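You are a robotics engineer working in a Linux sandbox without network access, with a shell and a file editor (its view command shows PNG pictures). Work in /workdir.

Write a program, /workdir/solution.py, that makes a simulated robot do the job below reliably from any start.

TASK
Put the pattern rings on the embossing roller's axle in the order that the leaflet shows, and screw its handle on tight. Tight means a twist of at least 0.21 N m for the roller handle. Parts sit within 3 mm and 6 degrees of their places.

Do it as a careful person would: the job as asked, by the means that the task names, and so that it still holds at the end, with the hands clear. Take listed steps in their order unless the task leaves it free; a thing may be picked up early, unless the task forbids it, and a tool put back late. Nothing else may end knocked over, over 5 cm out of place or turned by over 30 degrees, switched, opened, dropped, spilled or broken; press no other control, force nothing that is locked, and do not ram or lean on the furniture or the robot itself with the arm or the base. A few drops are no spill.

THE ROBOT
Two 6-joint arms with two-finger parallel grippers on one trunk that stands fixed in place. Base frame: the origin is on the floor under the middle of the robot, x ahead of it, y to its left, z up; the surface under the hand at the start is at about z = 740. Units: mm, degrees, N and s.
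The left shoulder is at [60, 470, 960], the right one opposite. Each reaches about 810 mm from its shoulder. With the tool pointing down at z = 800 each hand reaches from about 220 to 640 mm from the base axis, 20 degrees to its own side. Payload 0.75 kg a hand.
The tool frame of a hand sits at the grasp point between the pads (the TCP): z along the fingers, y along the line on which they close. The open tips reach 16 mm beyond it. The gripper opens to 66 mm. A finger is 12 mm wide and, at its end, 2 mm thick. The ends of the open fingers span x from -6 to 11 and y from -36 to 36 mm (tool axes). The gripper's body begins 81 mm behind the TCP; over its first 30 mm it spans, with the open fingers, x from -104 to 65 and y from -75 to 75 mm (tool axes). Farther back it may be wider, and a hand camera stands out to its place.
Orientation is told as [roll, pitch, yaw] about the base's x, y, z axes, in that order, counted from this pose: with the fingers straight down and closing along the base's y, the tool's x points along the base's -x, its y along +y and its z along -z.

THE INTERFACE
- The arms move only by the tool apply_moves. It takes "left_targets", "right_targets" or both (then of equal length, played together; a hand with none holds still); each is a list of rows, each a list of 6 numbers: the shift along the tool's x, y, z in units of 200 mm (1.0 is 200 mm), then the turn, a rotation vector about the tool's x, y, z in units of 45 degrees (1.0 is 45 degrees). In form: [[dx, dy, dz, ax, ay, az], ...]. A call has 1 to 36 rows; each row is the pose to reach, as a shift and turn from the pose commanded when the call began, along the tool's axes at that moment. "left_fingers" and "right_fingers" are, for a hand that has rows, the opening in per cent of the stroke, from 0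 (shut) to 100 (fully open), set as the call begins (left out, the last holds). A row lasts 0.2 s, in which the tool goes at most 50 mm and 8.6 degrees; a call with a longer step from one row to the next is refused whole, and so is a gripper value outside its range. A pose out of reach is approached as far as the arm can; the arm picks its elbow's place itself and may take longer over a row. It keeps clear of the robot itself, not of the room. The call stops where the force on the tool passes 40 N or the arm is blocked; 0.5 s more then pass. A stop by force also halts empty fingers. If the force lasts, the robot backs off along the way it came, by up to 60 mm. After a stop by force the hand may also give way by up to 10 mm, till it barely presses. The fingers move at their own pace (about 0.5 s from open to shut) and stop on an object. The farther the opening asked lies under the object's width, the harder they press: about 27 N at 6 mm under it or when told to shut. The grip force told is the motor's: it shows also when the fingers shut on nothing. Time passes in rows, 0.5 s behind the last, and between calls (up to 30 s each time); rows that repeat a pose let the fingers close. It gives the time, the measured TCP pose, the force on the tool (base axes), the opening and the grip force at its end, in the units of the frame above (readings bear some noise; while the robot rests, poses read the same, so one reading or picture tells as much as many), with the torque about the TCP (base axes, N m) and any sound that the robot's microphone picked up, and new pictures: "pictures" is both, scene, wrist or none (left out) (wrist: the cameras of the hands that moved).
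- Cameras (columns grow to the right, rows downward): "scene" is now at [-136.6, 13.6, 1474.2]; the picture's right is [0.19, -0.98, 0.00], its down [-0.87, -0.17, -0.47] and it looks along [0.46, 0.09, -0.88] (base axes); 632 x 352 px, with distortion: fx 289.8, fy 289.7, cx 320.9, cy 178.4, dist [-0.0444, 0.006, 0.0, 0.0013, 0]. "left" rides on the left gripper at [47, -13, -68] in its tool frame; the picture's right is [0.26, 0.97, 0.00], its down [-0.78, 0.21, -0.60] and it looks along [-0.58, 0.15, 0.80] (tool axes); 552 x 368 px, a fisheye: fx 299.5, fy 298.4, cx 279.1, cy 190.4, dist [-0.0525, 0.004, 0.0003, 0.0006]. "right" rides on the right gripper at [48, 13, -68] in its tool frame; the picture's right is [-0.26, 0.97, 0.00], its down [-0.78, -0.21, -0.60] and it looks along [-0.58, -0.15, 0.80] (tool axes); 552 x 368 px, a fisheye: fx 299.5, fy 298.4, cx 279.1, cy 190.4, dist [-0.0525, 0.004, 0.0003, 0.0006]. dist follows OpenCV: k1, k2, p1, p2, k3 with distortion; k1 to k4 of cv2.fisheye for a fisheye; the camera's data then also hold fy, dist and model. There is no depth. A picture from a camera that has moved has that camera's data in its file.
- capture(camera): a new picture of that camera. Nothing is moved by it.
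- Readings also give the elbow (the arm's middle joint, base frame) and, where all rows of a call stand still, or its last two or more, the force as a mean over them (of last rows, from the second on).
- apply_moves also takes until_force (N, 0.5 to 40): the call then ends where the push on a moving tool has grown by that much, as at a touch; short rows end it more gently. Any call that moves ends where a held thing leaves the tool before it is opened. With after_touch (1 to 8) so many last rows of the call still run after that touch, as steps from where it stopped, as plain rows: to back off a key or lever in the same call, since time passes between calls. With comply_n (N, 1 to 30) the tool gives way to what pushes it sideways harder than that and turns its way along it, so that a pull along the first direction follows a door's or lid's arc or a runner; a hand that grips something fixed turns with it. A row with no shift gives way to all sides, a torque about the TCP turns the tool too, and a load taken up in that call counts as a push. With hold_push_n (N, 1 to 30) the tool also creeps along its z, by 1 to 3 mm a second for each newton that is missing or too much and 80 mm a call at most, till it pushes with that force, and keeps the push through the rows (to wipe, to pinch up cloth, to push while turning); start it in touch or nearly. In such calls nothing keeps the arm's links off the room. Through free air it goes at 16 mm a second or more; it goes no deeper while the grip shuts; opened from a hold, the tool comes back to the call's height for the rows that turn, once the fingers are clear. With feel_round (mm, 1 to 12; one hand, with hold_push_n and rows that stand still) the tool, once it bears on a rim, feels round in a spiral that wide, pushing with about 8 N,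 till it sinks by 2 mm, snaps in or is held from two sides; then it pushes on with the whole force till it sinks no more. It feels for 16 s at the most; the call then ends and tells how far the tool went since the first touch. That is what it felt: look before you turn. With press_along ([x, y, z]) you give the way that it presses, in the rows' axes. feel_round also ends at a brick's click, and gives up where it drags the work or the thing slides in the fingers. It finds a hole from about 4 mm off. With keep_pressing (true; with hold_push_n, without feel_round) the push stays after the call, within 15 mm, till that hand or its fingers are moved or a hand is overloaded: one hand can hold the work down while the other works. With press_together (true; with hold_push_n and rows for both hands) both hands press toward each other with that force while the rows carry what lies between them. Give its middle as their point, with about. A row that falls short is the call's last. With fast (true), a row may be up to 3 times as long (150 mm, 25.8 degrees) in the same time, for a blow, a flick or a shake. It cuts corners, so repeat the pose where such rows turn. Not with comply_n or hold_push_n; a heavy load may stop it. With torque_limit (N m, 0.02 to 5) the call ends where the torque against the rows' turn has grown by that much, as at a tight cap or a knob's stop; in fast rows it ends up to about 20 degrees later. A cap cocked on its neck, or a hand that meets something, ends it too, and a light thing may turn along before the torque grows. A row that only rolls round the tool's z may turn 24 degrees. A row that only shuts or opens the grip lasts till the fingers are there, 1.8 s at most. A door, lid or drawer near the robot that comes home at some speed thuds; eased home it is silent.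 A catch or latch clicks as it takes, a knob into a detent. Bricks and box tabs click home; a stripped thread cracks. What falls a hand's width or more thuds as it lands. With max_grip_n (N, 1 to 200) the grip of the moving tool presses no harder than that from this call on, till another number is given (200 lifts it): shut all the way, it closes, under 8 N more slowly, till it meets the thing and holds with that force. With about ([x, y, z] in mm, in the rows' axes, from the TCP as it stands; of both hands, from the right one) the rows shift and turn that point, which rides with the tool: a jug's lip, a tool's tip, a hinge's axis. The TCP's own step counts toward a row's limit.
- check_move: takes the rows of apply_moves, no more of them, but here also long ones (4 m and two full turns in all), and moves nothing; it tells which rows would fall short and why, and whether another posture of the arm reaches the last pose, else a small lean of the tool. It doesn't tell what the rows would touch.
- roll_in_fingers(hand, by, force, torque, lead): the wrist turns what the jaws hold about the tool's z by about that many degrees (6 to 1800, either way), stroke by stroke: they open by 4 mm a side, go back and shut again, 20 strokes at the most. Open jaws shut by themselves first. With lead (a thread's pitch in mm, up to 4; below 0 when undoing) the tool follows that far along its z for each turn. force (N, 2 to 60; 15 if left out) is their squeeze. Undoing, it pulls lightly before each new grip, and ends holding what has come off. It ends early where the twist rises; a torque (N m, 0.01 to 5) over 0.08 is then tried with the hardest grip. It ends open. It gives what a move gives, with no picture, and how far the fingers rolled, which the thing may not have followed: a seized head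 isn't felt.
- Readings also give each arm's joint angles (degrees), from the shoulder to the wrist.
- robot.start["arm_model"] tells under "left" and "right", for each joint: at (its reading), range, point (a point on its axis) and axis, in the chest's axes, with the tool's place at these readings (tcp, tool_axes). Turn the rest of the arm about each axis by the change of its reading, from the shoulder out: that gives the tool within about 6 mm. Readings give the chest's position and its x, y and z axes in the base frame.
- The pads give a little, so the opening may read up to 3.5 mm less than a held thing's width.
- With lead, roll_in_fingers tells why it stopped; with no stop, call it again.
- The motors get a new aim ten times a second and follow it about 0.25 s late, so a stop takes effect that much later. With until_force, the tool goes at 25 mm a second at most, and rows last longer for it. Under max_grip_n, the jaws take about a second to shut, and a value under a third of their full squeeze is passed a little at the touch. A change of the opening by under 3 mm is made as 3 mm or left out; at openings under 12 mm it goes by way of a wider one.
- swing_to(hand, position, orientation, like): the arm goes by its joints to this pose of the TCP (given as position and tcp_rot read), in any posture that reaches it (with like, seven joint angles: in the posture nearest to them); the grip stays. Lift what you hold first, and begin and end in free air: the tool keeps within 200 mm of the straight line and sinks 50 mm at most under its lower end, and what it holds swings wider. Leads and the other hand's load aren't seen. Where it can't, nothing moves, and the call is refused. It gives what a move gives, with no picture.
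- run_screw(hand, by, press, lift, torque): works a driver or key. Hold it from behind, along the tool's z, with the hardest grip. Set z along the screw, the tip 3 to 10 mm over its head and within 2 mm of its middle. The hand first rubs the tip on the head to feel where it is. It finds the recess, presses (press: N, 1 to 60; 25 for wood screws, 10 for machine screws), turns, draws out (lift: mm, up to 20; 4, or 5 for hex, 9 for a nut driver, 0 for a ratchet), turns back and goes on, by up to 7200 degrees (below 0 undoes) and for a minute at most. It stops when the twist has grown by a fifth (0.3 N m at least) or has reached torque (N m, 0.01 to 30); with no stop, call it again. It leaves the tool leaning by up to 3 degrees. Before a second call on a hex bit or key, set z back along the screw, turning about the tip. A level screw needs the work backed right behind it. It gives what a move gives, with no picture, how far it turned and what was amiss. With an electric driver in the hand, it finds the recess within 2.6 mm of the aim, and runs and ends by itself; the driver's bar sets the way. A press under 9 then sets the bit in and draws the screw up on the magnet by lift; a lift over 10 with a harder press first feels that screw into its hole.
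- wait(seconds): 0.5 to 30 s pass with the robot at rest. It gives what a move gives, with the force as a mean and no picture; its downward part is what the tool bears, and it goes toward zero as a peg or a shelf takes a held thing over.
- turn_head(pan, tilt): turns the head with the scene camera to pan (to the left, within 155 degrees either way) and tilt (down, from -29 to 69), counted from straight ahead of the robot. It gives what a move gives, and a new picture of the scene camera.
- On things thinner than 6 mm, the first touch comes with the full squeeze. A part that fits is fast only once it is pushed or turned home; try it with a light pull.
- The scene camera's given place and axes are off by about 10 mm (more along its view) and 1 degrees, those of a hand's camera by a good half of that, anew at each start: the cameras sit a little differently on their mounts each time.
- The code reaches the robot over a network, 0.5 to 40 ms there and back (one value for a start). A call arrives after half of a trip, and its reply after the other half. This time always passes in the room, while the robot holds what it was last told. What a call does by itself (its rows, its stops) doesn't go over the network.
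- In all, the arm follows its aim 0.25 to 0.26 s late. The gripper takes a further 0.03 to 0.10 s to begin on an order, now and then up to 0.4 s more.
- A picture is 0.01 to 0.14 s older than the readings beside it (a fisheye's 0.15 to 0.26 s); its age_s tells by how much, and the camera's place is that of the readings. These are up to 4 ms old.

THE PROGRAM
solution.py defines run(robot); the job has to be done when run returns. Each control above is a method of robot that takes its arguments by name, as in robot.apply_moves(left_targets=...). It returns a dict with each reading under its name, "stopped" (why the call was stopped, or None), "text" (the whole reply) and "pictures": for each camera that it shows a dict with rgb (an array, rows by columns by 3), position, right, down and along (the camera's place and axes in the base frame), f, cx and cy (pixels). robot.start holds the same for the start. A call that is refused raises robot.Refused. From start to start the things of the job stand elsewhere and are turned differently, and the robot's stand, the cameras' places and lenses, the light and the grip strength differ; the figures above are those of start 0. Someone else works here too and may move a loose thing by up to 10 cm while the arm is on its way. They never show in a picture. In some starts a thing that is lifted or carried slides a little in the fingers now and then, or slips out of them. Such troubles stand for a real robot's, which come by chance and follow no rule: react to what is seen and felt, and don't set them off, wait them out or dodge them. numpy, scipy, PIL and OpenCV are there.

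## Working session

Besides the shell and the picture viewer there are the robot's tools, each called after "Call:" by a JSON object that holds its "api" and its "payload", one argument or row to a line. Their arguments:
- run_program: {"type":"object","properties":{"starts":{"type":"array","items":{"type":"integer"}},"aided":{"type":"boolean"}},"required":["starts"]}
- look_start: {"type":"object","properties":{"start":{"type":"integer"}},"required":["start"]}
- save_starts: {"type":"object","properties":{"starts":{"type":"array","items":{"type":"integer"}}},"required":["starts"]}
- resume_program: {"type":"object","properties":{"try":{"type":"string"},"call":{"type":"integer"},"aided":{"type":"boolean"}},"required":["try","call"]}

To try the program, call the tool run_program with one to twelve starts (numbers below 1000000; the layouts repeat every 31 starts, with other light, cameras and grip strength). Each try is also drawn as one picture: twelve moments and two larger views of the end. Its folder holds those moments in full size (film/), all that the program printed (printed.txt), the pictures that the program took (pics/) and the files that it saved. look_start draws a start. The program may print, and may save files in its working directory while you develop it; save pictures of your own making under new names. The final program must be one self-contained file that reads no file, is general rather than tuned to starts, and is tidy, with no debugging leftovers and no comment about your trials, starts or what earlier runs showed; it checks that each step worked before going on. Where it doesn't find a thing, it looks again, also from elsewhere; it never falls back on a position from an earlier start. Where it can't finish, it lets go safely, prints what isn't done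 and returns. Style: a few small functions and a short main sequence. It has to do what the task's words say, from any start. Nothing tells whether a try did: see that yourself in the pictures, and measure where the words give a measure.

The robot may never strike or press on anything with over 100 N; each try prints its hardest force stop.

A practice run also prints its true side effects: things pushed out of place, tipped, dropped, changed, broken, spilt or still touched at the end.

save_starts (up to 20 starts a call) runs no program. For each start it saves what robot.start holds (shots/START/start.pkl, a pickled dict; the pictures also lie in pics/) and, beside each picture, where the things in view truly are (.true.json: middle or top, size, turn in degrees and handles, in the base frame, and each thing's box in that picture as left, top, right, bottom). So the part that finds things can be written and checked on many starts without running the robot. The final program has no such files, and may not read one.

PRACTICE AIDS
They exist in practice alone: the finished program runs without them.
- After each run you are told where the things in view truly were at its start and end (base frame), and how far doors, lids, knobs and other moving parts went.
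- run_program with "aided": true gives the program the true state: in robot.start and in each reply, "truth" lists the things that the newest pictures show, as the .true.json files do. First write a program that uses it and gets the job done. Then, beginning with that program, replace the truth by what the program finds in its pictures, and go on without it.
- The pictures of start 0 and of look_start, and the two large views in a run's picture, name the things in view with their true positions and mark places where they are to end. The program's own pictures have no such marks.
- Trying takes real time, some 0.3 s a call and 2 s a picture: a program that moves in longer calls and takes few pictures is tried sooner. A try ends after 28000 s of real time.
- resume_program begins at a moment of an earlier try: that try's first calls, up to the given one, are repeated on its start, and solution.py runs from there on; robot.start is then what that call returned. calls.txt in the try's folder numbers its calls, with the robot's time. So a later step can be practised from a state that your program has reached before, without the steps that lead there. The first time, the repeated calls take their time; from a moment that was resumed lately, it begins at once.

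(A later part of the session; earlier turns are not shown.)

```bash
cd /workdir && ls && wc -l src/*.py && cat src/a_geom.py src/b_arm.py
```

```text
an1.py
an2.py
an3.py
an4.py
an5.py
an6.py
an7.py
an8.py
build.sh
data.py
dv.py
e1.py
e2.py
e3.py
e4.py
e5.py
e6.py
e7.py
e8.py
e9.py
ed.py
kin.py
lg.py
lib0.py
pics
plot.py
runs
shots
show.py
sol.py
solution.py
spy.py
src
start0
t1.py
t10.py
t11.py
t12.py
t13.py
t14.py
t15.py
t16.py
t17.py
t18.py
t19.py
t2.py
t3.py
t4.py
t5.py
t6.py
t7.py
t8.py
t9.py
v
vis0.py
vis1.py
vn.py
   71 src/a_geom.py
  167 src/b_arm.py
  150 src/c_vision.py
  143 src/d_find.py
  101 src/e_world.py
  150 src/f_bench.py
  147 src/g_rings.py
  929 total
"""Stack the pattern rings on the embossing roller's axle and screw its handle on tight.

Lengths are in mm and angles in degrees. A pose is a point and a matrix whose columns are its axes.
"""
from collections import namedtuple
from itertools import product

import cv2
import numpy as np
from scipy.optimize import least_squares
from scipy.spatial.transform import Rotation

TABLE = 740.0
# Radius and height of the rings, and the leaflet's order from the collar up.
RINGS = {"grey": (28.0, 9.0), "black": (18.0, 10.0), "yellow": (24.3, 9.0),
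         "pink": (24.0, 15.0), "blue": (24.2, 10.0), "green": (23.8, 22.0)}
ORDER = ["grey", "black", "yellow", "pink", "blue", "green", "blue", "pink", "yellow", "black", "grey"]
# Heights of the standing axle's collar and tip.
COLLAR, TIP = TABLE + 62, TABLE + 202
# How far the middle of the handle's square grip is from the mouth of its thread, and its height on the table.
MOUTH, LYING = 35.8, TABLE + 13.5

X, Y, UP = np.eye(3)
DOWNWARD = np.diag([-1.0, 1.0, -1.0])


class Trouble(Exception):
    """A step that did not work."""


def norm(v):
    return np.linalg.norm(v, axis=-1)


def unit(v):
    return v / (norm(v)[..., None] + 1e-12)


def dot(a, b):
    return np.sum(a * b, axis=-1)


def spin(vector):
    return Rotation.from_rotvec(vector, degrees=True).as_matrix()


def spin_of(axes):
    return Rotation.from_matrix(axes).as_rotvec(degrees=True)


def euler(order, *angles):
    angles = np.stack(np.broadcast_arrays(*angles), -1)
    matrices = Rotation.from_euler(order, angles.reshape(-1, len(order)), degrees=True).as_matrix()
    return matrices.reshape(*angles.shape[:-1], 3, 3)


def bearing(v):
    return np.degrees(np.arctan2(v[..., 1], v[..., 0]))


def level(heading):
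    return euler("Z", heading) @ X


def leaning(heading, lean, roll=0.0):
    """Tool axes with the fingers leaning from straight down toward the heading."""
    return euler("ZYX", heading, -lean, roll) @ DOWNWARD


def at_height(point, z):
    return np.array([point[0], point[1], z])
# ---------------------------------------------------------------- the arms

class Arm:
    """One arm, moved in true coordinates: its calibration and its joints' friction are allowed for."""

    UPPER, FORE, HAND = np.array([60.0, 0.0, 300.0]), 300.0, 199.7
    FLANGE = np.array([[0.0, 0.0, 1.0], [0.0, 1.0, 0.0], [-1.0, 0.0, 0.0]])
    # Likely size of the errors: base shift and tilt, joint zeros, camera shift and turn.
    SPREAD = np.array([8, 8, 3, 0.5, 0.5, 1.2, 0.8, 0.8, 2.5, 2.5, 2.5, 5, 5, 5, 0.4, 0.4, 0.4])
    # Changes of the joint angles that are too small to ask for.
    FINEST = np.array([0.03, 0.03, 0.04, 0.12, 0.1, 0.15])

    def __init__(self, robot, side):
        self.robot, self.side, self.sign = robot, side, 1 if side == "right" else -1
        self.shoulder = np.add(robot.start["chest position"], robot.start["arm_model"][side]["point"][1])
        self.errors = np.zeros(len(self.SPREAD))
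        self.trim = np.zeros(6)
        self.mount = None
        self.read(robot.start)
        self.command = self.joints.copy()

    def forward(self, joints):
        """The tool's pose as the robot reads it at these joint angles."""
        q = np.moveaxis(joints, -1, 0)
        upper = euler("ZY", self.sign * q[0], q[1])
        fore = euler("ZY", self.sign * q[0], q[1] + q[2] - 90)
        hand = fore @ euler("XYX", self.sign * q[3], q[4], self.sign * q[5])
        return self.shoulder + upper @ self.UPPER + fore @ X * self.FORE + hand @ X * self.HAND, hand @ self.FLANGE

    def inverse(self, point, axes, straightest=1.0):
        """Joint angles for a pose as the robot reads it; where that is too far, the arm stops short."""
        wrist = point - self.HAND * axes[:, 2] - self.shoulder
        upper, crook = norm(self.UPPER), np.arctan2(self.UPPER[0], self.UPPER[2])
        cosine = (wrist @ wrist - upper ** 2 - self.FORE ** 2) / (2 * upper * self.FORE)
        bend = np.arccos(np.clip(cosine, -1, straightest))
        lift = np.arctan2(norm(wrist[:2]), wrist[2]) - np.arctan2(np.sin(bend), upper / self.FORE + np.cos(bend))
        q2, q3 = np.degrees([lift - crook, bend + crook])
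        hand = euler("ZY", bearing(wrist), q2 + q3 - 90).T @ axes @ self.FLANGE.T
        q4 = np.degrees(np.arctan2(self.bent * hand[1, 0], -self.bent * hand[2, 0]))
        rest = euler("X", -q4) @ hand
        q5, q6 = np.degrees(np.arctan2([-rest[2, 0], -rest[1, 2]], [rest[0, 0], rest[1, 1]]))
        return np.array([self.sign * bearing(wrist), q2, q3, self.sign * q4, q5, self.sign * q6])

    def tool(self, joints=None, errors=None):
        """The tool's true pose."""
        errors = self.errors if errors is None else errors
        point, axes = self.forward((self.joints if joints is None else joints) + errors[5:11])
        tilt, foot = spin([*errors[3:5], 0]), at_height(self.shoulder, TABLE)
        return (point - foot) @ tilt.T + foot + errors[:3], tilt @ axes

    def camera(self, joints=None, errors=None):
        """The hand camera's true pose."""
        errors = self.errors if errors is None else errors
        point, axes = self.tool(joints, errors)
        return point + axes @ (self.mount[0] + errors[11:14]), axes @ self.mount[1] @ spin(errors[14:])

    def solve(self, point, axes):
        """The joint readings at which the tool truly has this pose."""
        tilt, foot = spin([*self.errors[3:5], 0]), at_height(self.shoulder, TABLE)
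        return self.inverse((point - foot - self.errors[:3]) @ tilt + foot, tilt.T @ axes, 0.965) - self.errors[5:11]

    def reaches(self, points, axes):
        """Whether the joints stay well in range along these points; all but the first two may be too far."""
        q = np.array([self.solve(point, axes) for point in points]) + self.errors[5:11]
        return (np.all(abs(q) < (170, 66, 165, 140, 110, 166)) and q[:2, 2].min() > 29 and abs(q[:, 4]).min() > 13
                and abs(np.diff(q, axis=0)).max() < 90)

    def read(self, reply):
        self.reply = reply
        self.width = reply[self.side + "_gripper_width"]
        self.told = (np.array(reply[self.side + "_position"], float),
                     euler("xyz", *reply[self.side + "_tcp_rot"]) @ DOWNWARD)
        rough = np.delete(reply[self.side + "_joint angles"], 2)
        self.bent = 1 if rough[4] > 0 else -1
        fine = self.inverse(*self.told)
        self.joints = fine if abs(fine - rough).max() < 1 else rough

    def swing(self, point, axes, bent=1):
        """Go through free air to a pose with the wrist bent down (1) or up (-1); the command is known afterwards."""
        self.bent = bent
        self.command = self.solve(point, axes)
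        self.command += self.lag(self.command, 0)
        point, axes = self.forward(self.command)
        angles = Rotation.from_matrix(axes @ DOWNWARD).as_euler("xyz", degrees=True)
        self.read(self.robot.swing_to(hand=self.side, position=point.tolist(), orientation=angles.tolist(),
                                      like=np.insert(self.command, 2, 0).tolist()))

    def rows(self, commands):
        (p0, a0), (points, axes) = self.forward(self.command), self.forward(np.array(commands))
        return {self.side + "_targets": np.c_[(points - p0) @ a0 / 200, spin_of(a0.T @ axes) / 45].tolist()}

    def meets_body(self, point, axes):
        """Whether the robot's own body is in the way down to this pose."""
        path = [self.solve(point + rise * UP, axes) for rise in (240, -4)]
        return "body" in self.robot.check_move(**self.rows(path))["text"]

    def send(self, commands, **options):
        """Play joint commands as rows. Tells why they were stopped, if they were."""
        rows = []
        for last, q in zip([self.command, *commands], commands):
            (p0, p1), (a0, a1) = self.forward(np.array([last, q]))
            parts = 1 + int(max(norm(p1 - p0) / 46, norm(spin_of(a0.T @ a1)) / 8, abs(q - last).max() / 12))
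            rows += list(np.linspace(last, q, parts + 1)[1:])
        for first in range(0, len(rows), 36):
            batch = rows[first:first + 36]
            self.read(self.robot.apply_moves(**self.rows(batch), **options))
            stopped = self.reply["stopped"] or ("out of reach" if "out of reach" in self.reply["text"] else None)
            self.command = self.joints.copy() if stopped else batch[-1]
            if stopped:
                return stopped
        return None

    def lag(self, q, way):
        """How far the command must lead joints that turn this way, against their load and friction."""
        load = 0.0191 * (euler("Y", q[1]) @ self.UPPER)[0] + 3.45 * np.sin(np.radians(q[1] + q[2])) + 0.2
        sag = np.array([0, -0.05 - 0.16 * load, -0.47, 0, -0.1, 0])
        return sag + self.trim + way * np.array([0.12, 0.23 + 0.078 * load, 0.4, 0.1, 0.14, 0.1])

    def follow(self, path, **options):
        """Pass through joint readings, leading each joint by its lag. The miss is made up for in the next move."""
        self.trim *= 0.85 * np.exp(-norm(self.forward(path[-1])[0] - self.told[0]) / 80)
        at, way, commands = self.joints, np.zeros(6), [self.command]
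        for q in path:
            moves = abs(q - at) > self.FINEST
            way, at = np.where(moves, np.sign(q - at), way), np.where(moves, q, at)
            commands.append(np.where(moves, q + self.lag(q, way), commands[-1]))
        stopped = self.send(commands[1:] + commands[-1:], **options)
        if not stopped:
            self.trim += 0.85 * np.clip(at - self.joints, -0.6, 0.6) * abs(way)
        return stopped

    def line(self, point, axes, step):
        """Joint readings along the straight way to a pose, slowing toward its end."""
        p0, a0 = self.tool()
        turn = spin_of(a0.T @ axes)
        count = int(max(norm(point - p0) / step, norm(turn) / 6) * 1.2) + 1
        shares = np.linspace(0, 1, count + 1)[1:]
        shares = np.minimum(1.2 * shares, 1 - 0.4 * (1 - shares))
        return [self.solve(p0 + share * (point - p0), a0 @ spin(share * turn)) for share in shares]

    def move(self, point, axes=None, step=35, within=None, tries=8, **options):
        """Go straight to a pose, and on request correct until the tool is within so many mm of it."""
        axes = self.tool()[1] if axes is None else axes
        change = self.solve(point, axes) - self.joints
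        if abs(change[5]) > 120:
            self.move((point + self.tool()[0]) / 2, self.tool(self.joints + change / 2)[1])
        for _ in range(tries):
            stopped = self.follow(self.line(point, axes, step), **options)
            if stopped:
                raise Trouble(f"the {self.side} hand was stopped: {stopped}")
            now = self.tool()
            if within is None or max(norm(now[0] - point), norm(spin_of(now[1].T @ axes))) < within:
                return

    def fingers(self, opening):
        return {self.side + "_fingers": float(np.clip(opening / 0.66, 0, 100))}

    def grip(self, opening):
        self.send([self.command], **self.fingers(opening))

    def look(self):
        self.send([self.command], pictures="wrist")
        picture = self.reply["pictures"][self.side]
        if self.mount is None:
            place, axes = given_pose(picture)
            self.mount = (place - self.told[0]) @ self.told[1], self.told[1].T @ axes
        return View(picture, *self.camera(), self)
```

```bash
cd /workdir && cat src/c_vision.py src/d_find.py
```

```text
# ---------------------------------------------------------------- finding outlines in pictures

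# Points on a thing's edges: their place and direction, the normals of the two faces that meet there,
# and for the flank of a round part how far it stands out to the side.
Shape = namedtuple("Shape", "point along face other bulge")
Match = namedtuple("Match", "point axes quality")


def shape(*parts):
    return Shape(*(np.concatenate(column) for column in zip(*parts)))


def rim(radius, z, face, count=48):
    """A circle round the z axis, where a wall meets a face that looks up (1), down (-1) or is not there (0)."""
    out = level(np.arange(count) * 360 / count)
    return out * radius + z * UP, np.cross(UP, out), out, np.tile(face * UP, (count, 1)), np.zeros(count)


def edge(start, end, face, other, count=8, bulge=0.0):
    points = np.linspace(start, end, 2 * count + 1)[1::2]
    return (points, *(np.tile(v, (count, 1)) for v in (unit(np.subtract(end, start)), face, other)),
            np.full(count, bulge))


def flanks(radius, low, high, count=8):
    return shape(*(edge(low * UP, high * UP, UP, UP, count, side * radius) for side in (-1, 1)))


def ring_shape(kind, count=64):
    """A ring, from the middle of its top."""
    radius, height = RINGS[kind]
    return shape(rim(radius, 0, 1, count), rim(radius, -height, -1, count), rim(6.5, 0, 0, count // 3))


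def given_pose(picture):
    axes = np.array([picture["right"], picture["down"], picture["along"]], float).T
    return np.array(picture["position"], float), Rotation.from_matrix(axes).as_matrix()


class View:
    """A picture, with the pose of its camera and the arm that carried it."""

    def __init__(self, picture, place, axes, arm=None):
        self.picture, self.place, self.axes, self.arm = picture, place, axes, arm
        self.joints = arm.joints.copy() if arm else None
        self.rgb = cv2.GaussianBlur(picture["rgb"].astype(np.float32), (0, 0), 0.6)

    def pixels(self, points):
        lens, k = self.picture, self.picture["dist"]
        x, y, z = np.moveaxis((points - self.place) @ self.axes, -1, 0)
        r = np.sqrt(x * x + y * y) + 1e-9
        if lens["model"] == "fisheye":
            t, terms = np.arctan2(r, z), [k[3], k[2], k[1], k[0], 1]
        else:
            t, terms = r / np.maximum(z, r / 3), [k[1], k[0], 1]
        gain = t * np.polyval(terms, t * t) / r
        return np.stack([lens["f"] * gain * x + lens["cx"], lens["fy"] * gain * y + lens["cy"]], -1)

    def holds(self, pixels, margin=2):
        return np.all((pixels > margin) & (pixels < np.array(self.rgb.shape[1::-1]) - 1 - margin), axis=-1)

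    def sees(self, point, margin=10):
        return self.holds(self.pixels(point), margin)

    def sample(self, pixels, image=None):
        return cv2.remap(self.rgb if image is None else image, pixels.astype(np.float32), None, cv2.INTER_LINEAR,
                         borderMode=cv2.BORDER_REPLICATE)

    def outline(self, form, points, axes):
        """Pixels, their normals and whether they show, for a shape set at each of several poses."""
        eye = ((self.place - points)[:, None] @ axes) - form.point
        sight = unit(eye)
        shows = (np.maximum(dot(sight, form.face), dot(sight, form.other)) > 0.12) | (form.bulge != 0)
        local = form.point + (form.bulge[:, None] * unit(np.cross(form.along, eye)) if form.bulge.any() else 0)
        back = np.swapaxes(axes, -1, -2)
        places = points[:, None] + local @ back
        pixels = self.pixels(places)
        normals = unit(self.pixels(places + 0.2 * form.along @ back) - pixels)[..., ::-1] * [1, -1]
        return pixels, normals, shows

    def grain(self, blur):
        """The direction of the edges at each pixel, as a doubled angle, strong and weak edges counting alike."""
        image = np.log(self.rgb + 25)
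        image = cv2.GaussianBlur(image + 1.5 * (image - image.mean(2, keepdims=True)), (0, 0), max(0.3, 0.6 * blur))
        slope = (np.gradient(image, axis=1) + 1j * np.gradient(image, axis=0)) * max(1, 0.7 * blur)
        grain = (slope ** 2).sum(2) / ((abs(slope) ** 2).sum(2) + 0.04 ** 2)
        return cv2.GaussianBlur(np.dstack([grain.real, grain.imag]).astype(np.float32), (0, 0), max(0.5, 0.5 * blur))

    def scores(self, form, points, axes=np.eye(3), step=2.0):
        """How well the picture's edges run along a shape at each of many places, about a step apart."""
        scores, seen = np.zeros(len(points)), np.flatnonzero(self.sees(points, 0))
        axes = np.broadcast_to(axes, (len(points), 3, 3))
        if len(seen):
            grain = self.grain(step * self.picture["f"] / np.median(norm(points[seen] - self.place)))
            for batch in np.array_split(seen, 1 + len(seen) // 3000):
                pixels, normals, shows = self.outline(form, points[batch], axes[batch])
                doubled = np.stack([normals[..., 0] ** 2 - normals[..., 1] ** 2, 2 * normals.prod(-1)], -1)
                inside = shows & self.holds(pixels)
                total = np.sum(dot(self.sample(pixels, grain), doubled) * inside, 1)
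                scores[batch] = total / np.maximum(inside.sum(1), 0.7 * shows.sum(1) + 1e-9)
        return scores

    def edges(self, pixels, normals, reach):
        """How far along each normal the nearest good edge lies, and how much it counts."""
        steps, rows = np.arange(-reach - 1, reach + 1.1, 0.5), np.arange(len(pixels))
        lines = pixels[:, None] + steps[:, None] * normals[:, None]
        colours = np.mean([self.sample(lines + d * normals[:, None, ::-1] * [1, -1]) for d in (-1.5, 0, 1.5)], 0)
        change = (colours[:, 2:] - colours[:, :-2]) / (colours.mean((1, 2), keepdims=True) + 25)
        slope = np.sqrt(np.sum(change ** 2 + 4 * (change - change.mean(2, keepdims=True)) ** 2, 2))
        before, middle, after, steps = slope[:, :-2], slope[:, 1:-1], slope[:, 2:], steps[2:-2]
        peak = (middle >= before) & (middle >= after)
        best = rows, np.argmax(peak * np.minimum(middle, 0.1 + 0.2 * middle) * np.exp(-0.5 * (steps / reach) ** 2), 1)
        a, b, c = before[best], middle[best], after[best]
        shift = steps[best[1]] + 0.25 * np.clip((a - c) / (a - 2 * b + c - 1e-9), -2, 2)
        return shift, peak[best] * b ** 2 / (b ** 2 + 0.035 ** 2)

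    def fit(self, form, point, axes, spread, reaches=(4, 3, 2, 2)):
        """Snap a shape to the picture's edges. Spread: how far it may shift along and turn about its own axes."""
        spread, change = np.array(spread, float), np.zeros(6)
        for reach in reaches:
            trials = change + 0.05 * np.eye(7, 6, -1)
            pixels, normals, shows = self.outline(form, point + trials[:, :3] @ axes.T, axes @ spin(trials[:, 3:]))
            rates = dot(pixels[1:] - pixels[0], normals[0]).T / 0.05
            shifts, strengths = self.edges(pixels[0], normals[0], reach)
            used, step = shows[0] & self.holds(pixels[0], reach + 1), np.zeros(6)
            for scale in np.maximum(0.7, reach / np.array([1, 2, 3, 3])):
                weights = used * strengths / (1 + ((shifts - rates @ step) / scale) ** 2)
                step = np.linalg.solve((rates.T * weights) @ rates + np.diag(spread ** -2),
                                       rates.T @ (weights * shifts) - change / spread ** 2)
            change += step
        quality = weights.sum() / max(used.sum(), 0.7 * shows[0].sum(), 1)
        return Match(point + axes @ change[:3], axes @ spin(change[3:]), quality)

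    def ray_to(self, point, z):
        """Where the line of sight through a point comes to a height."""
        return self.place + (point - self.place) * (z - self.place[2]) / (point[2] - self.place[2])


def grid(centre, half, step, axes=np.eye(3)):
    counts = (np.array(half) / step).astype(int)
    return centre + step * np.array(list(product(*(range(-n, n + 1) for n in counts))), float) @ axes.T


def peaks(points, scores, apart, least, most=30):
    """The best scoring points that lie apart from each other."""
    found, scores = [], scores.copy()
    while len(found) < most and scores.max() > least:
        found.append(points[scores.argmax()])
        scores[norm(points - found[-1]) < apart] = 0
    return found
# ---------------------------------------------------------------- the things in a picture

# A ring's colour against the table: log of red over green, of blue over green, and of brightness.
TINTS = {"grey": (0.0, 0.03, -0.32), "black": (0.01, 0.03, -0.95), "yellow": (0.12, -0.76, -0.33),
         "pink": (0.34, 0.12, -0.16), "blue": (-0.32, 0.31, -0.35), "green": (-0.35, -0.22, -0.32)}
FIELD = grid(np.array([480, 0, LYING]), (320, 520, 0), 3.5)
FINGERS = shape(*(edge(np.multiply(a, (1, side, 1)), np.multiply(b, (1, side, 1)), X, -UP, 10)
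                  for side in (-1, 1) for a, b in (((-1.3, 33, 15.6), (8.6, 33, 15.6)),
                                                   ((-1.3, 33, 15.6), (-8.5, 35, -4)),
                                                   ((8.6, 34.5, 15.6), (12.1, 44.4, -4)))))


def colours_round(view, point, radii, axes=np.eye(3)):
    around = level(np.arange(0, 360, 15.0)) @ axes.T
    return view.sample(view.pixels(point + np.array(radii)[:, None, None] * around)).reshape(-1, 3)


def ring_colour(view, top, radius):
    """Which of the rings' colours a disc on the table has, if any."""
    body = np.median(colours_round(view, top, radius * np.array([0.55, 0.7, 0.8])), 0)
    white = np.percentile(colours_round(view, top, radius * np.array([1.5, 1.9])), 70, axis=0)
    red, green, blue = np.log((body + 10) / (white + 10))
    gaps = {kind: norm(np.subtract((red - green, blue - green, (red + green + blue) / 3), tint) * (1, 1, 0.4))
            for kind, tint in TINTS.items()}
    return min(gaps, key=gaps.get) if min(gaps.values()) < 0.3 else None


def has_hole(view, top):
    hole, body = (colours_round(view, top, radii).mean(1) for radii in ((1, 3, 5), (11, 14)))
    return np.percentile(hole, 10) < 0.85 * np.median(body)


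def ring_near(view, kind, near, half):
    """The ring of this colour that lies on the table near a place, or None."""
    top, step = at_height(near, TABLE + RINGS[kind][1]), max(1.0, norm(near - view.place) / 250)
    places = grid(top, (half, half, 0), step)
    for place in peaks(places, view.scores(ring_shape(kind, 32), places, step=step), 12, 0.35, 3):
        ring = view.fit(ring_shape(kind), place, np.eye(3), (20, 20, 20, 1.5, 1.5, 0.01))
        size = norm(view.ray_to(ring.point, top[2]) - view.place) / norm(ring.point - view.place)
        if (ring.quality > 0.55 and 0.85 < size < 1.12 and ring_colour(view, ring.point, RINGS[kind][0]) == kind
                and (kind == "black" or has_hole(view, ring.point))):
            return ring.point
    return None


def rings_in(view):
    """Colour and top of each ring that shows on the table."""
    sight = FIELD - view.place
    places = FIELD[(-sight[:, 2] > 0.4 * norm(sight))]
    radii = (18, 24, 28)
    scores = np.array([view.scores(shape(rim(radius, 0, 1, 18)), places, step=3.5) for radius in radii])
    found = []
    for place in peaks(places, scores.max(0), 25, 0.45):
        kind = ring_colour(view, place, radii[scores[:, norm(places - place).argmin()].argmax()])
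        top = ring_near(view, kind, place, 10) if kind else None
        if top is not None:
            found.append((kind, top))
    return found


def ring_at(view, kind, top, axes, half):
    """A ring off the table, within so many mm of where it should be along these axes, or None."""
    places = grid(top, half, 1.0, axes)
    near = places[view.scores(ring_shape(kind, 32), places, step=1.5).argmax()]
    ring = view.fit(ring_shape(kind), near, axes, (*np.array(half) / 3, 8, 8, 0.01), (12, 8, 5, 3, 2, 2))
    return ring if ring.quality > 0.35 else None


def grasp_point_in(views):
    """The grasp point in the hand camera's frame, from its open fingers, which stay dark in all the views."""
    picture = dict(views[0].picture, rgb=np.percentile([view.picture["rgb"] for view in views], 75, axis=0))
    view = View(picture, *views[0].arm.mount)
    places = grid(np.zeros(3), (15, 15, 18), 1.5)
    near = places[view.scores(FINGERS, places, step=1.5).argmax()]
    fingers = view.fit(FINGERS, near, np.eye(3), (9, 9, 9, 0.01, 0.01, 0.01), (8, 5, 3, 2, 2))
    return (fingers.point - view.place) @ view.axes if fingers.quality > 0.5 else None


def handle_shape():
    """The handle, from the middle of its square grip; z points away from the ferrule."""
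    parts = [rim(14, -MOUTH, -1, 36), flanks(14, -MOUTH, -21, 8)]
    for face, other in zip(level(np.arange(4) * 90), level(np.arange(4) * 90 + 90)):
        corner = 11.9 * (face + other)
        parts += [edge(corner - 16 * UP, corner + 16 * UP, face, other, 10),
                  edge(corner - 2 * other + 17 * UP, corner - 22 * other + 17 * UP, face, UP, 6)]
    return shape(*parts)


HANDLE = handle_shape()


def lying(heading):
    """Axes of the handle on the table with its ferrule toward the heading."""
    return euler("ZY", heading, -91.6)


def purple(views, points):
    """How purple these points are in most of the views."""
    shades = []
    for view in views:
        white, inside = np.percentile(view.rgb, 85, axis=(0, 1)), view.sees(points, 2)
        columns, rows = np.round(view.pixels(points).T * inside).astype(int)
        red, green, blue = np.log((view.rgb[rows, columns] + 10) / (white + 10)).T
        shades.append(inside * np.clip(np.minimum(red, blue) - green, 0, 0.2))
    return np.sort(shades, 0)[-4:].mean(0)


def handle_in(views, places):
    """The handle, if it lies at one of these places."""
    best, least = None, 0.62
    for place in peaks(places, purple(views, places), 30, 0.05, 4):
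        near = sorted(views, key=lambda view: -purple([view], place[None])[0] / norm(view.place - place))[:4]
        heading = 0
        for step, turns in ((3, np.arange(0, 360, 10)), (1.2, np.arange(-18, 19, 3))):
            spots = grid(place, (5 * step, 5 * step, 0), step)
            spots, headings = np.repeat(spots, len(turns), 0), np.tile(heading + turns, len(spots))
            scores = np.mean([view.scores(HANDLE, spots, lying(headings), step) for view in near], 0)
            scores += purple(near, spots - 6 * level(headings)) - purple(near, spots + 30 * level(headings))
            place, heading = spots[scores.argmax()], headings[scores.argmax()]
        if scores.max() > least:
            best, least = near[0].fit(HANDLE, place, lying(heading), (0.3, 3, 3, 4, 0.3, 0.3)), scores.max()
    return best


def axle_in(views, near, stacked):
    """The axle's tip, where the bearings in which the views see it cross; None if none sees it."""
    form = shape(flanks(4, -11, -1, 10), flanks(6, max(stacked - TIP, -45) - 4, -15, 10))
    sides, offsets = [], []
    for view in views:
        axes = euler("Z", bearing(near - view.place))
        places = grid(near, (0, 6, 0), 0.25, axes)
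        tip = view.fit(form, places[view.scores(form, places, step=0.5).argmax()], axes,
                       (0.1, 3, 0.1, 0.3, 0.1, 0.01), (3, 2, 2))
        if tip.quality > 0.4:
            sides.append(axes[:, 1])
            offsets.append((tip.point - near) @ axes[:, 1])
    return near + np.linalg.lstsq(sides, offsets, rcond=0.15)[0] if sides else None


def best_place(views, form, places):
    """Where a standing thing's outline agrees best with all the views."""
    scores = sum(view.scores(form, places, step=2.5) for view in views)
    return places[scores.argmax()] if scores.max() > 1.8 + np.median(scores) else None
```

```bash
cd /workdir && cat src/e_world.py src/f_bench.py
```

```text
# ---------------------------------------------------------------- where things are, and how far the arms are off

class Thing:
    """A part at a known height; its place on the table is worked out from sightings."""

    def __init__(self, kind, point, axes=np.eye(3)):
        self.kind, self.point, self.axes = kind, np.array(point, float), axes


# A thing (or, with None, the arm's own grasp point) as seen in a hand camera's frame, and how sure its range is.
Sighting = namedtuple("Sighting", "arm joints thing seen doubt")


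def sighting(view, thing, point):
    seen = (point - view.place) @ view.axes
    return Sighting(view.arm, view.joints, thing, seen, 0.5 + seen @ seen / 5000)


def misses(arm, errors, joints, points, seen, doubts):
    """By how many standard errors sightings miss their things, across and along the line of sight."""
    places, axes = arm.camera(joints, errors)
    points = np.where(np.isnan(points), arm.tool(joints, errors)[0], points)
    expected, ranges = np.einsum("ni,nij->nj", points - places, axes), norm(seen)
    across = (unit(expected) - unit(seen)) * (ranges / (0.2 + ranges / 1000))[:, None]
    return np.c_[across, (norm(expected) - ranges) / doubts]


def adjust(arms, sightings):
    """Find the arms' errors and the things' places that fit all sightings best."""
    things = list(dict.fromkeys(s.thing for s in sightings if s.thing))
    guesses, size = np.array([thing.point for thing in things]), len(Arm.SPREAD)
    groups = [[(s.joints, things.index(s.thing) if s.thing else -1, s.seen, s.doubt) for s in sightings if s.arm is arm]
              for arm in arms]
    groups = [[np.array(column) for column in zip(*group)] for group in groups]

    def unpack(x):
        shifts = x[len(arms) * size:].reshape(-1, 2) * 20
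        return x[:len(arms) * size].reshape(-1, size) * Arm.SPREAD, guesses + np.pad(shifts, ((0, 0), (0, 1)))

    def residuals(x):
        errors, points = unpack(x)
        points = np.r_[points, np.full((1, 3), np.nan)]
        gaps = np.concatenate([misses(arm, own, group[0], points[group[1]], *group[2:])
                               for arm, own, group in zip(arms, errors, groups) if group])
        return np.r_[(gaps / (1 + dot(gaps, gaps)[:, None] / 4) ** 0.35).ravel(), x]

    start = np.r_[np.ravel([arm.errors / Arm.SPREAD for arm in arms]), np.zeros(2 * len(things))]
    errors, points = unpack(least_squares(residuals, start, method="lm", ftol=1e-4).x)
    for arm, own in zip(arms, errors):
        arm.errors = own
    for thing, point in zip(things, points):
        thing.point = point


def pair_up(view, found, rings):
    """Sightings of known rings among those found in a view that may be some degrees off."""
    pairs = [(ring, view.place + view.axes @ seen) for kind, seen in found for ring in rings if ring.kind == kind]
    if not pairs:
        return []
    known, seen = (unit(np.array(points) - view.place) for points in zip(*((r.point, top) for r, top in pairs)))
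    turns = np.cross(seen, known)
    gaps = np.degrees(norm(seen + np.cross(turns[:, None], seen) - known))
    gaps = gaps[np.argmax(np.exp(-(gaps / 2.5) ** 2).sum(1) - (np.degrees(norm(turns)) / 8) ** 2)]
    return [sighting(view, ring, top) for (ring, top), gap in zip(pairs, gaps) if gap < 3]


def gather(finds, kinds):
    """Group what calibrated views found into rings with their sightings, keeping those seen most often."""
    groups = {}
    for view, kind, seen in sorted(finds, key=lambda find: norm(find[2])):
        point = view.place + view.axes @ seen
        top = view.ray_to(point, TABLE + RINGS[kind][1])
        ring = next((r for r in groups if r.kind == kind and norm(r.point - top) < 20), Thing(kind, top))
        groups.setdefault(ring, []).append(sighting(view, ring, point))
    ranked = sorted(groups, key=lambda ring: -len(groups[ring]))
    return {ring: groups[ring] for kind in RINGS for ring in [r for r in ranked if r.kind == kind][:kinds.count(kind)]}


def finds_in(views):
    return [(view, kind, (top - view.place) @ view.axes) for view in views for kind, top in rings_in(view)]


def calibrate(arms, scene, views):
    """Calibrate the arms on the rings and on their own fingers. Gives the rings."""
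    rings = [Thing(kind, scene.ray_to(top, TABLE + RINGS[kind][1])) for kind, top in rings_in(scene)]
    finds, fingers = finds_in(views), []
    for arm in arms:
        seen = grasp_point_in([view for view in views if view.arm is arm])
        if seen is None:
            raise Trouble(f"the {arm.side} fingers do not show in their camera")
        fingers.append(Sighting(arm, arm.joints, None, seen, 0.5))
    paired = [seen for view in views for seen in pair_up(view, [find[1:] for find in finds if find[0] is view], rings)]
    if len(paired) < 8:
        raise Trouble("too few rings show on the table")
    for _ in range(4):
        adjust(arms, fingers + paired)
        for view in views:
            view.place, view.axes = view.arm.camera(view.joints)
        rings = list(dict.fromkeys(seen.thing for seen in paired))
        paired = sum(gather(finds, ORDER).values(), [])
    return rings
# ---------------------------------------------------------------- the table, and the way round what is on it

# Poses from which the right hand looks over the table (point; heading, lean, roll); the left hand mirrors them.
SURVEY = [((260, -350, 1030), (130, -15, -30)), ((220, -90, 1030), (80, -10, -15)),
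          ((260, -30, 1030), (-55, -10, 5)), ((340, 10, 1040), (-20, 25, 10)),
          ((460, -200, 1030), (-5, -25, 20)), ((400, -320, 1060), (70, 25, 20))]
PARKED, HIGH = np.array([300, -400, 1050]), TIP + 58
# The upper front edge of the robot's own stand.
STAND = np.array([180, 0, 830])
ROD = flanks(6, -125, -10, 10)
# The leaflet's sloping front, from the middle of its foot.
SHEET = np.array([[0, -210, 0], [0, 210, 0], [134, 210, 265], [134, -210, 265]], float)
LEAFLET = shape(*(edge(start, end, -X, UP, 30) for start, end in zip(SHEET, np.roll(SHEET, 1, 0))))


def park(arm):
    travel(arm, PARKED * (1, arm.sign, 1), leaning(16 * arm.sign, 0), **arm.fingers(66))


def travel(arm, point, axes, **options):
    """Go to a pose by way of the air above the axle."""
    here = arm.tool()[0]
    if norm((point - here)[:2]) > 15 or norm(spin_of(arm.tool()[1].T @ axes)) > 10:
        if here[2] < HIGH - 15:
            arm.move(at_height(here, HIGH))
        if point[2] < HIGH - 15:
            arm.move(at_height(point, HIGH), axes, **options)
    arm.move(point, axes, **options)


def balls_of(arm, joints, gap):
    """Centres and radii of balls that cover the hand and the forearm."""
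    finger = ((0, 14, 1.5), (8, 14, 1.5), (-2, 5, 3.5), (7, 5, 3.5), (-3, -7, 6), (7, -7, 6), (0, -28, 12), (0, -58, 18))
    balls = [(x, side * (gap / 2 + radius), z, radius) for side in (-1, 1) for x, z, radius in finger]
    balls += [(x, y, -98, 20) for x in (-17, 17) for y in (-57, -28, 0, 28, 57)]
    balls += [(50, 13 * arm.sign, -80, 18), (-84, 0, -122, 26), (-50, 0, -130, 26)]
    balls = np.array(balls + [(0, 0, z, 42) for z in (-130, -165, -200)])
    point, axes = arm.tool(joints)
    centres = point + balls[:, :3] @ axes.T
    elbow = arm.shoulder + euler("ZY", arm.sign * joints[0], joints[1]) @ arm.UPPER
    return np.r_[centres, np.linspace(centres[-1], elbow, 8)], np.r_[balls[:, 3], np.full(8, 38)]


class Bench:
    """What is known of the table: the loose parts, the axle with its stack of rings, and the leaflet."""

    def __init__(self, robot):
        self.robot, self.arms = robot, [Arm(robot, "left"), Arm(robot, "right")]
        self.parts, self.stack, self.axle, self.leaflet = [], [], None, None
        self.tips, self.held = {}, None

    @property
    def stacked(self):
        return COLLAR + sum(RINGS[kind][1] for kind in self.stack)

    @property
    def nearest(self):
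        return min(self.arms, key=lambda arm: norm(arm.shoulder - self.axle))

    def use(self, arm):
        for other in self.arms:
            if other is not arm and norm(other.tool()[0] - PARKED * (1, other.sign, 1)) > 30:
                park(other)
        return arm

    def look_round(self, turn=0):
        views = []
        for arm in self.arms:
            for point, (heading, lean, roll) in SURVEY:
                axes = leaning((heading + turn) * arm.sign, lean, roll * arm.sign)
                travel(self.use(arm), np.multiply(point, (1, arm.sign, 1)), axes, **arm.fingers(66))
                views.append(arm.look())
        return views

    def survey(self, turn):
        """Calibrate the arms and find everything."""
        for arm in self.arms:
            park(arm)
            arm.swing(*arm.tool())
        picture = self.robot.turn_head(pan=turn / 2, tilt=52)["pictures"]["scene"]
        views = self.look_round(turn)
        self.parts = calibrate(self.arms, View(picture, *given_pose(picture)), views)
        self.add_handle(views)
        self.axle = best_place(views, ROD, grid(np.array([480, 0, TIP]), (200, 300, 0), 2.5))
        if self.axle is None:
            raise Trouble("the axle does not show")
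        self.leaflet = best_place(views, LEAFLET, grid(at_height(self.axle, TABLE) + 170 * X, (100, 150, 0), 2.5))
        if self.leaflet is None:
            raise Trouble("the leaflet does not show")

    def add_handle(self, views):
        handle = handle_in(views, FIELD)
        if handle:
            self.parts.append(Thing("handle", handle.point, handle.axes))

    def search(self, turn):
        """Find the loose parts anew."""
        views = self.look_round(turn)
        self.parts = list(gather(finds_in(views), ORDER[len(self.stack):]))
        self.add_handle(views)

    def tip(self, arm):
        """The axle's tip as this arm sees it from several sides."""
        if arm not in self.tips:
            views = []
            for turn in (35, -35, 0):
                heading = bearing(self.axle - arm.shoulder) + turn
                travel(self.use(arm), at_height(self.axle - 35 * level(heading), HIGH - 12), leaning(heading, 35))
                views.append(arm.look())
            tip = axle_in(views, self.axle, self.stacked)
            if tip is None:
                raise Trouble("the axle's tip does not show")
            self.tips[arm] = tip
        return self.tips[arm]

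    def posts(self, but):
        """Upright cylinders (x, y, radius, top) round everything but one part."""
        posts = [(*self.axle[:2], radius, top) for radius, top in ((43, TABLE + 46), (28, self.stacked), (7, TIP))]
        posts += [(*(self.axle + 40 * side * Y)[:2], 14, TABLE + 8) for side in (-1, 1)]
        for part in self.parts:
            if part is not but and part.kind == "handle":
                posts += [(*(part.point + z * part.axes[:, 2])[:2], 18, TABLE + 28) for z in (-24, -9, 6)]
            elif part is not but:
                posts.append((*part.point[:2], RINGS[part.kind][0], part.point[2]))
        return np.array(posts)

    def gaps(self, points, but):
        """How far points are from the nearest thing."""
        posts, (x, y, z) = self.posts(but), (points - self.leaflet).T
        aside, above = norm(points[:, None, :2] - posts[:, :2]) - posts[:, 2], points[:, 2:] - posts[:, 3]
        leaflet = np.max([0.45 * z - 0.89 * x, abs(y) - 210, 0.22 * z + 0.98 * (x - 193)], 0)
        stand = norm((points - STAND)[:, ::2].clip(0))
        return np.min([np.hypot(aside.clip(0), above.clip(0)).min(1), leaflet, stand], 0)

    def room(self, arm, point, axes, gap, but):
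        """How much room the hand has at a pose and on its way up from there; very little if it is out of reach."""
        if not arm.reaches(point + np.outer((0, 45, 100, 160, 230), UP), axes):
            return -100
        rooms = []
        for rise in (0, 150):
            centres, radii = balls_of(arm, arm.solve(point + rise * UP, axes), gap)
            rooms += [np.min(self.gaps(centres, but) - radii), np.min((centres[:, 2] - radii - TABLE)[radii > 15])]
        return min(*rooms, 10)

    def free_spots(self, but):
        """The places on the table, in front of the axle and near both arms, that are farthest from other things."""
        spots = grid(at_height(self.axle - 120 * X, TABLE) * (1, 0, 1), (80, 240, 0), 10)
        stretch = np.array([norm((spots - arm.shoulder)[:, :2]) - (540 if arm is self.nearest else 620) for arm in self.arms])
        scores = np.minimum(self.gaps(spots, but), 75) - 0.5 * stretch.clip(0).sum(0)
        return peaks(spots, scores + 0.05 * np.minimum(norm(spots - self.axle), 300), 30, 40, 5)
```

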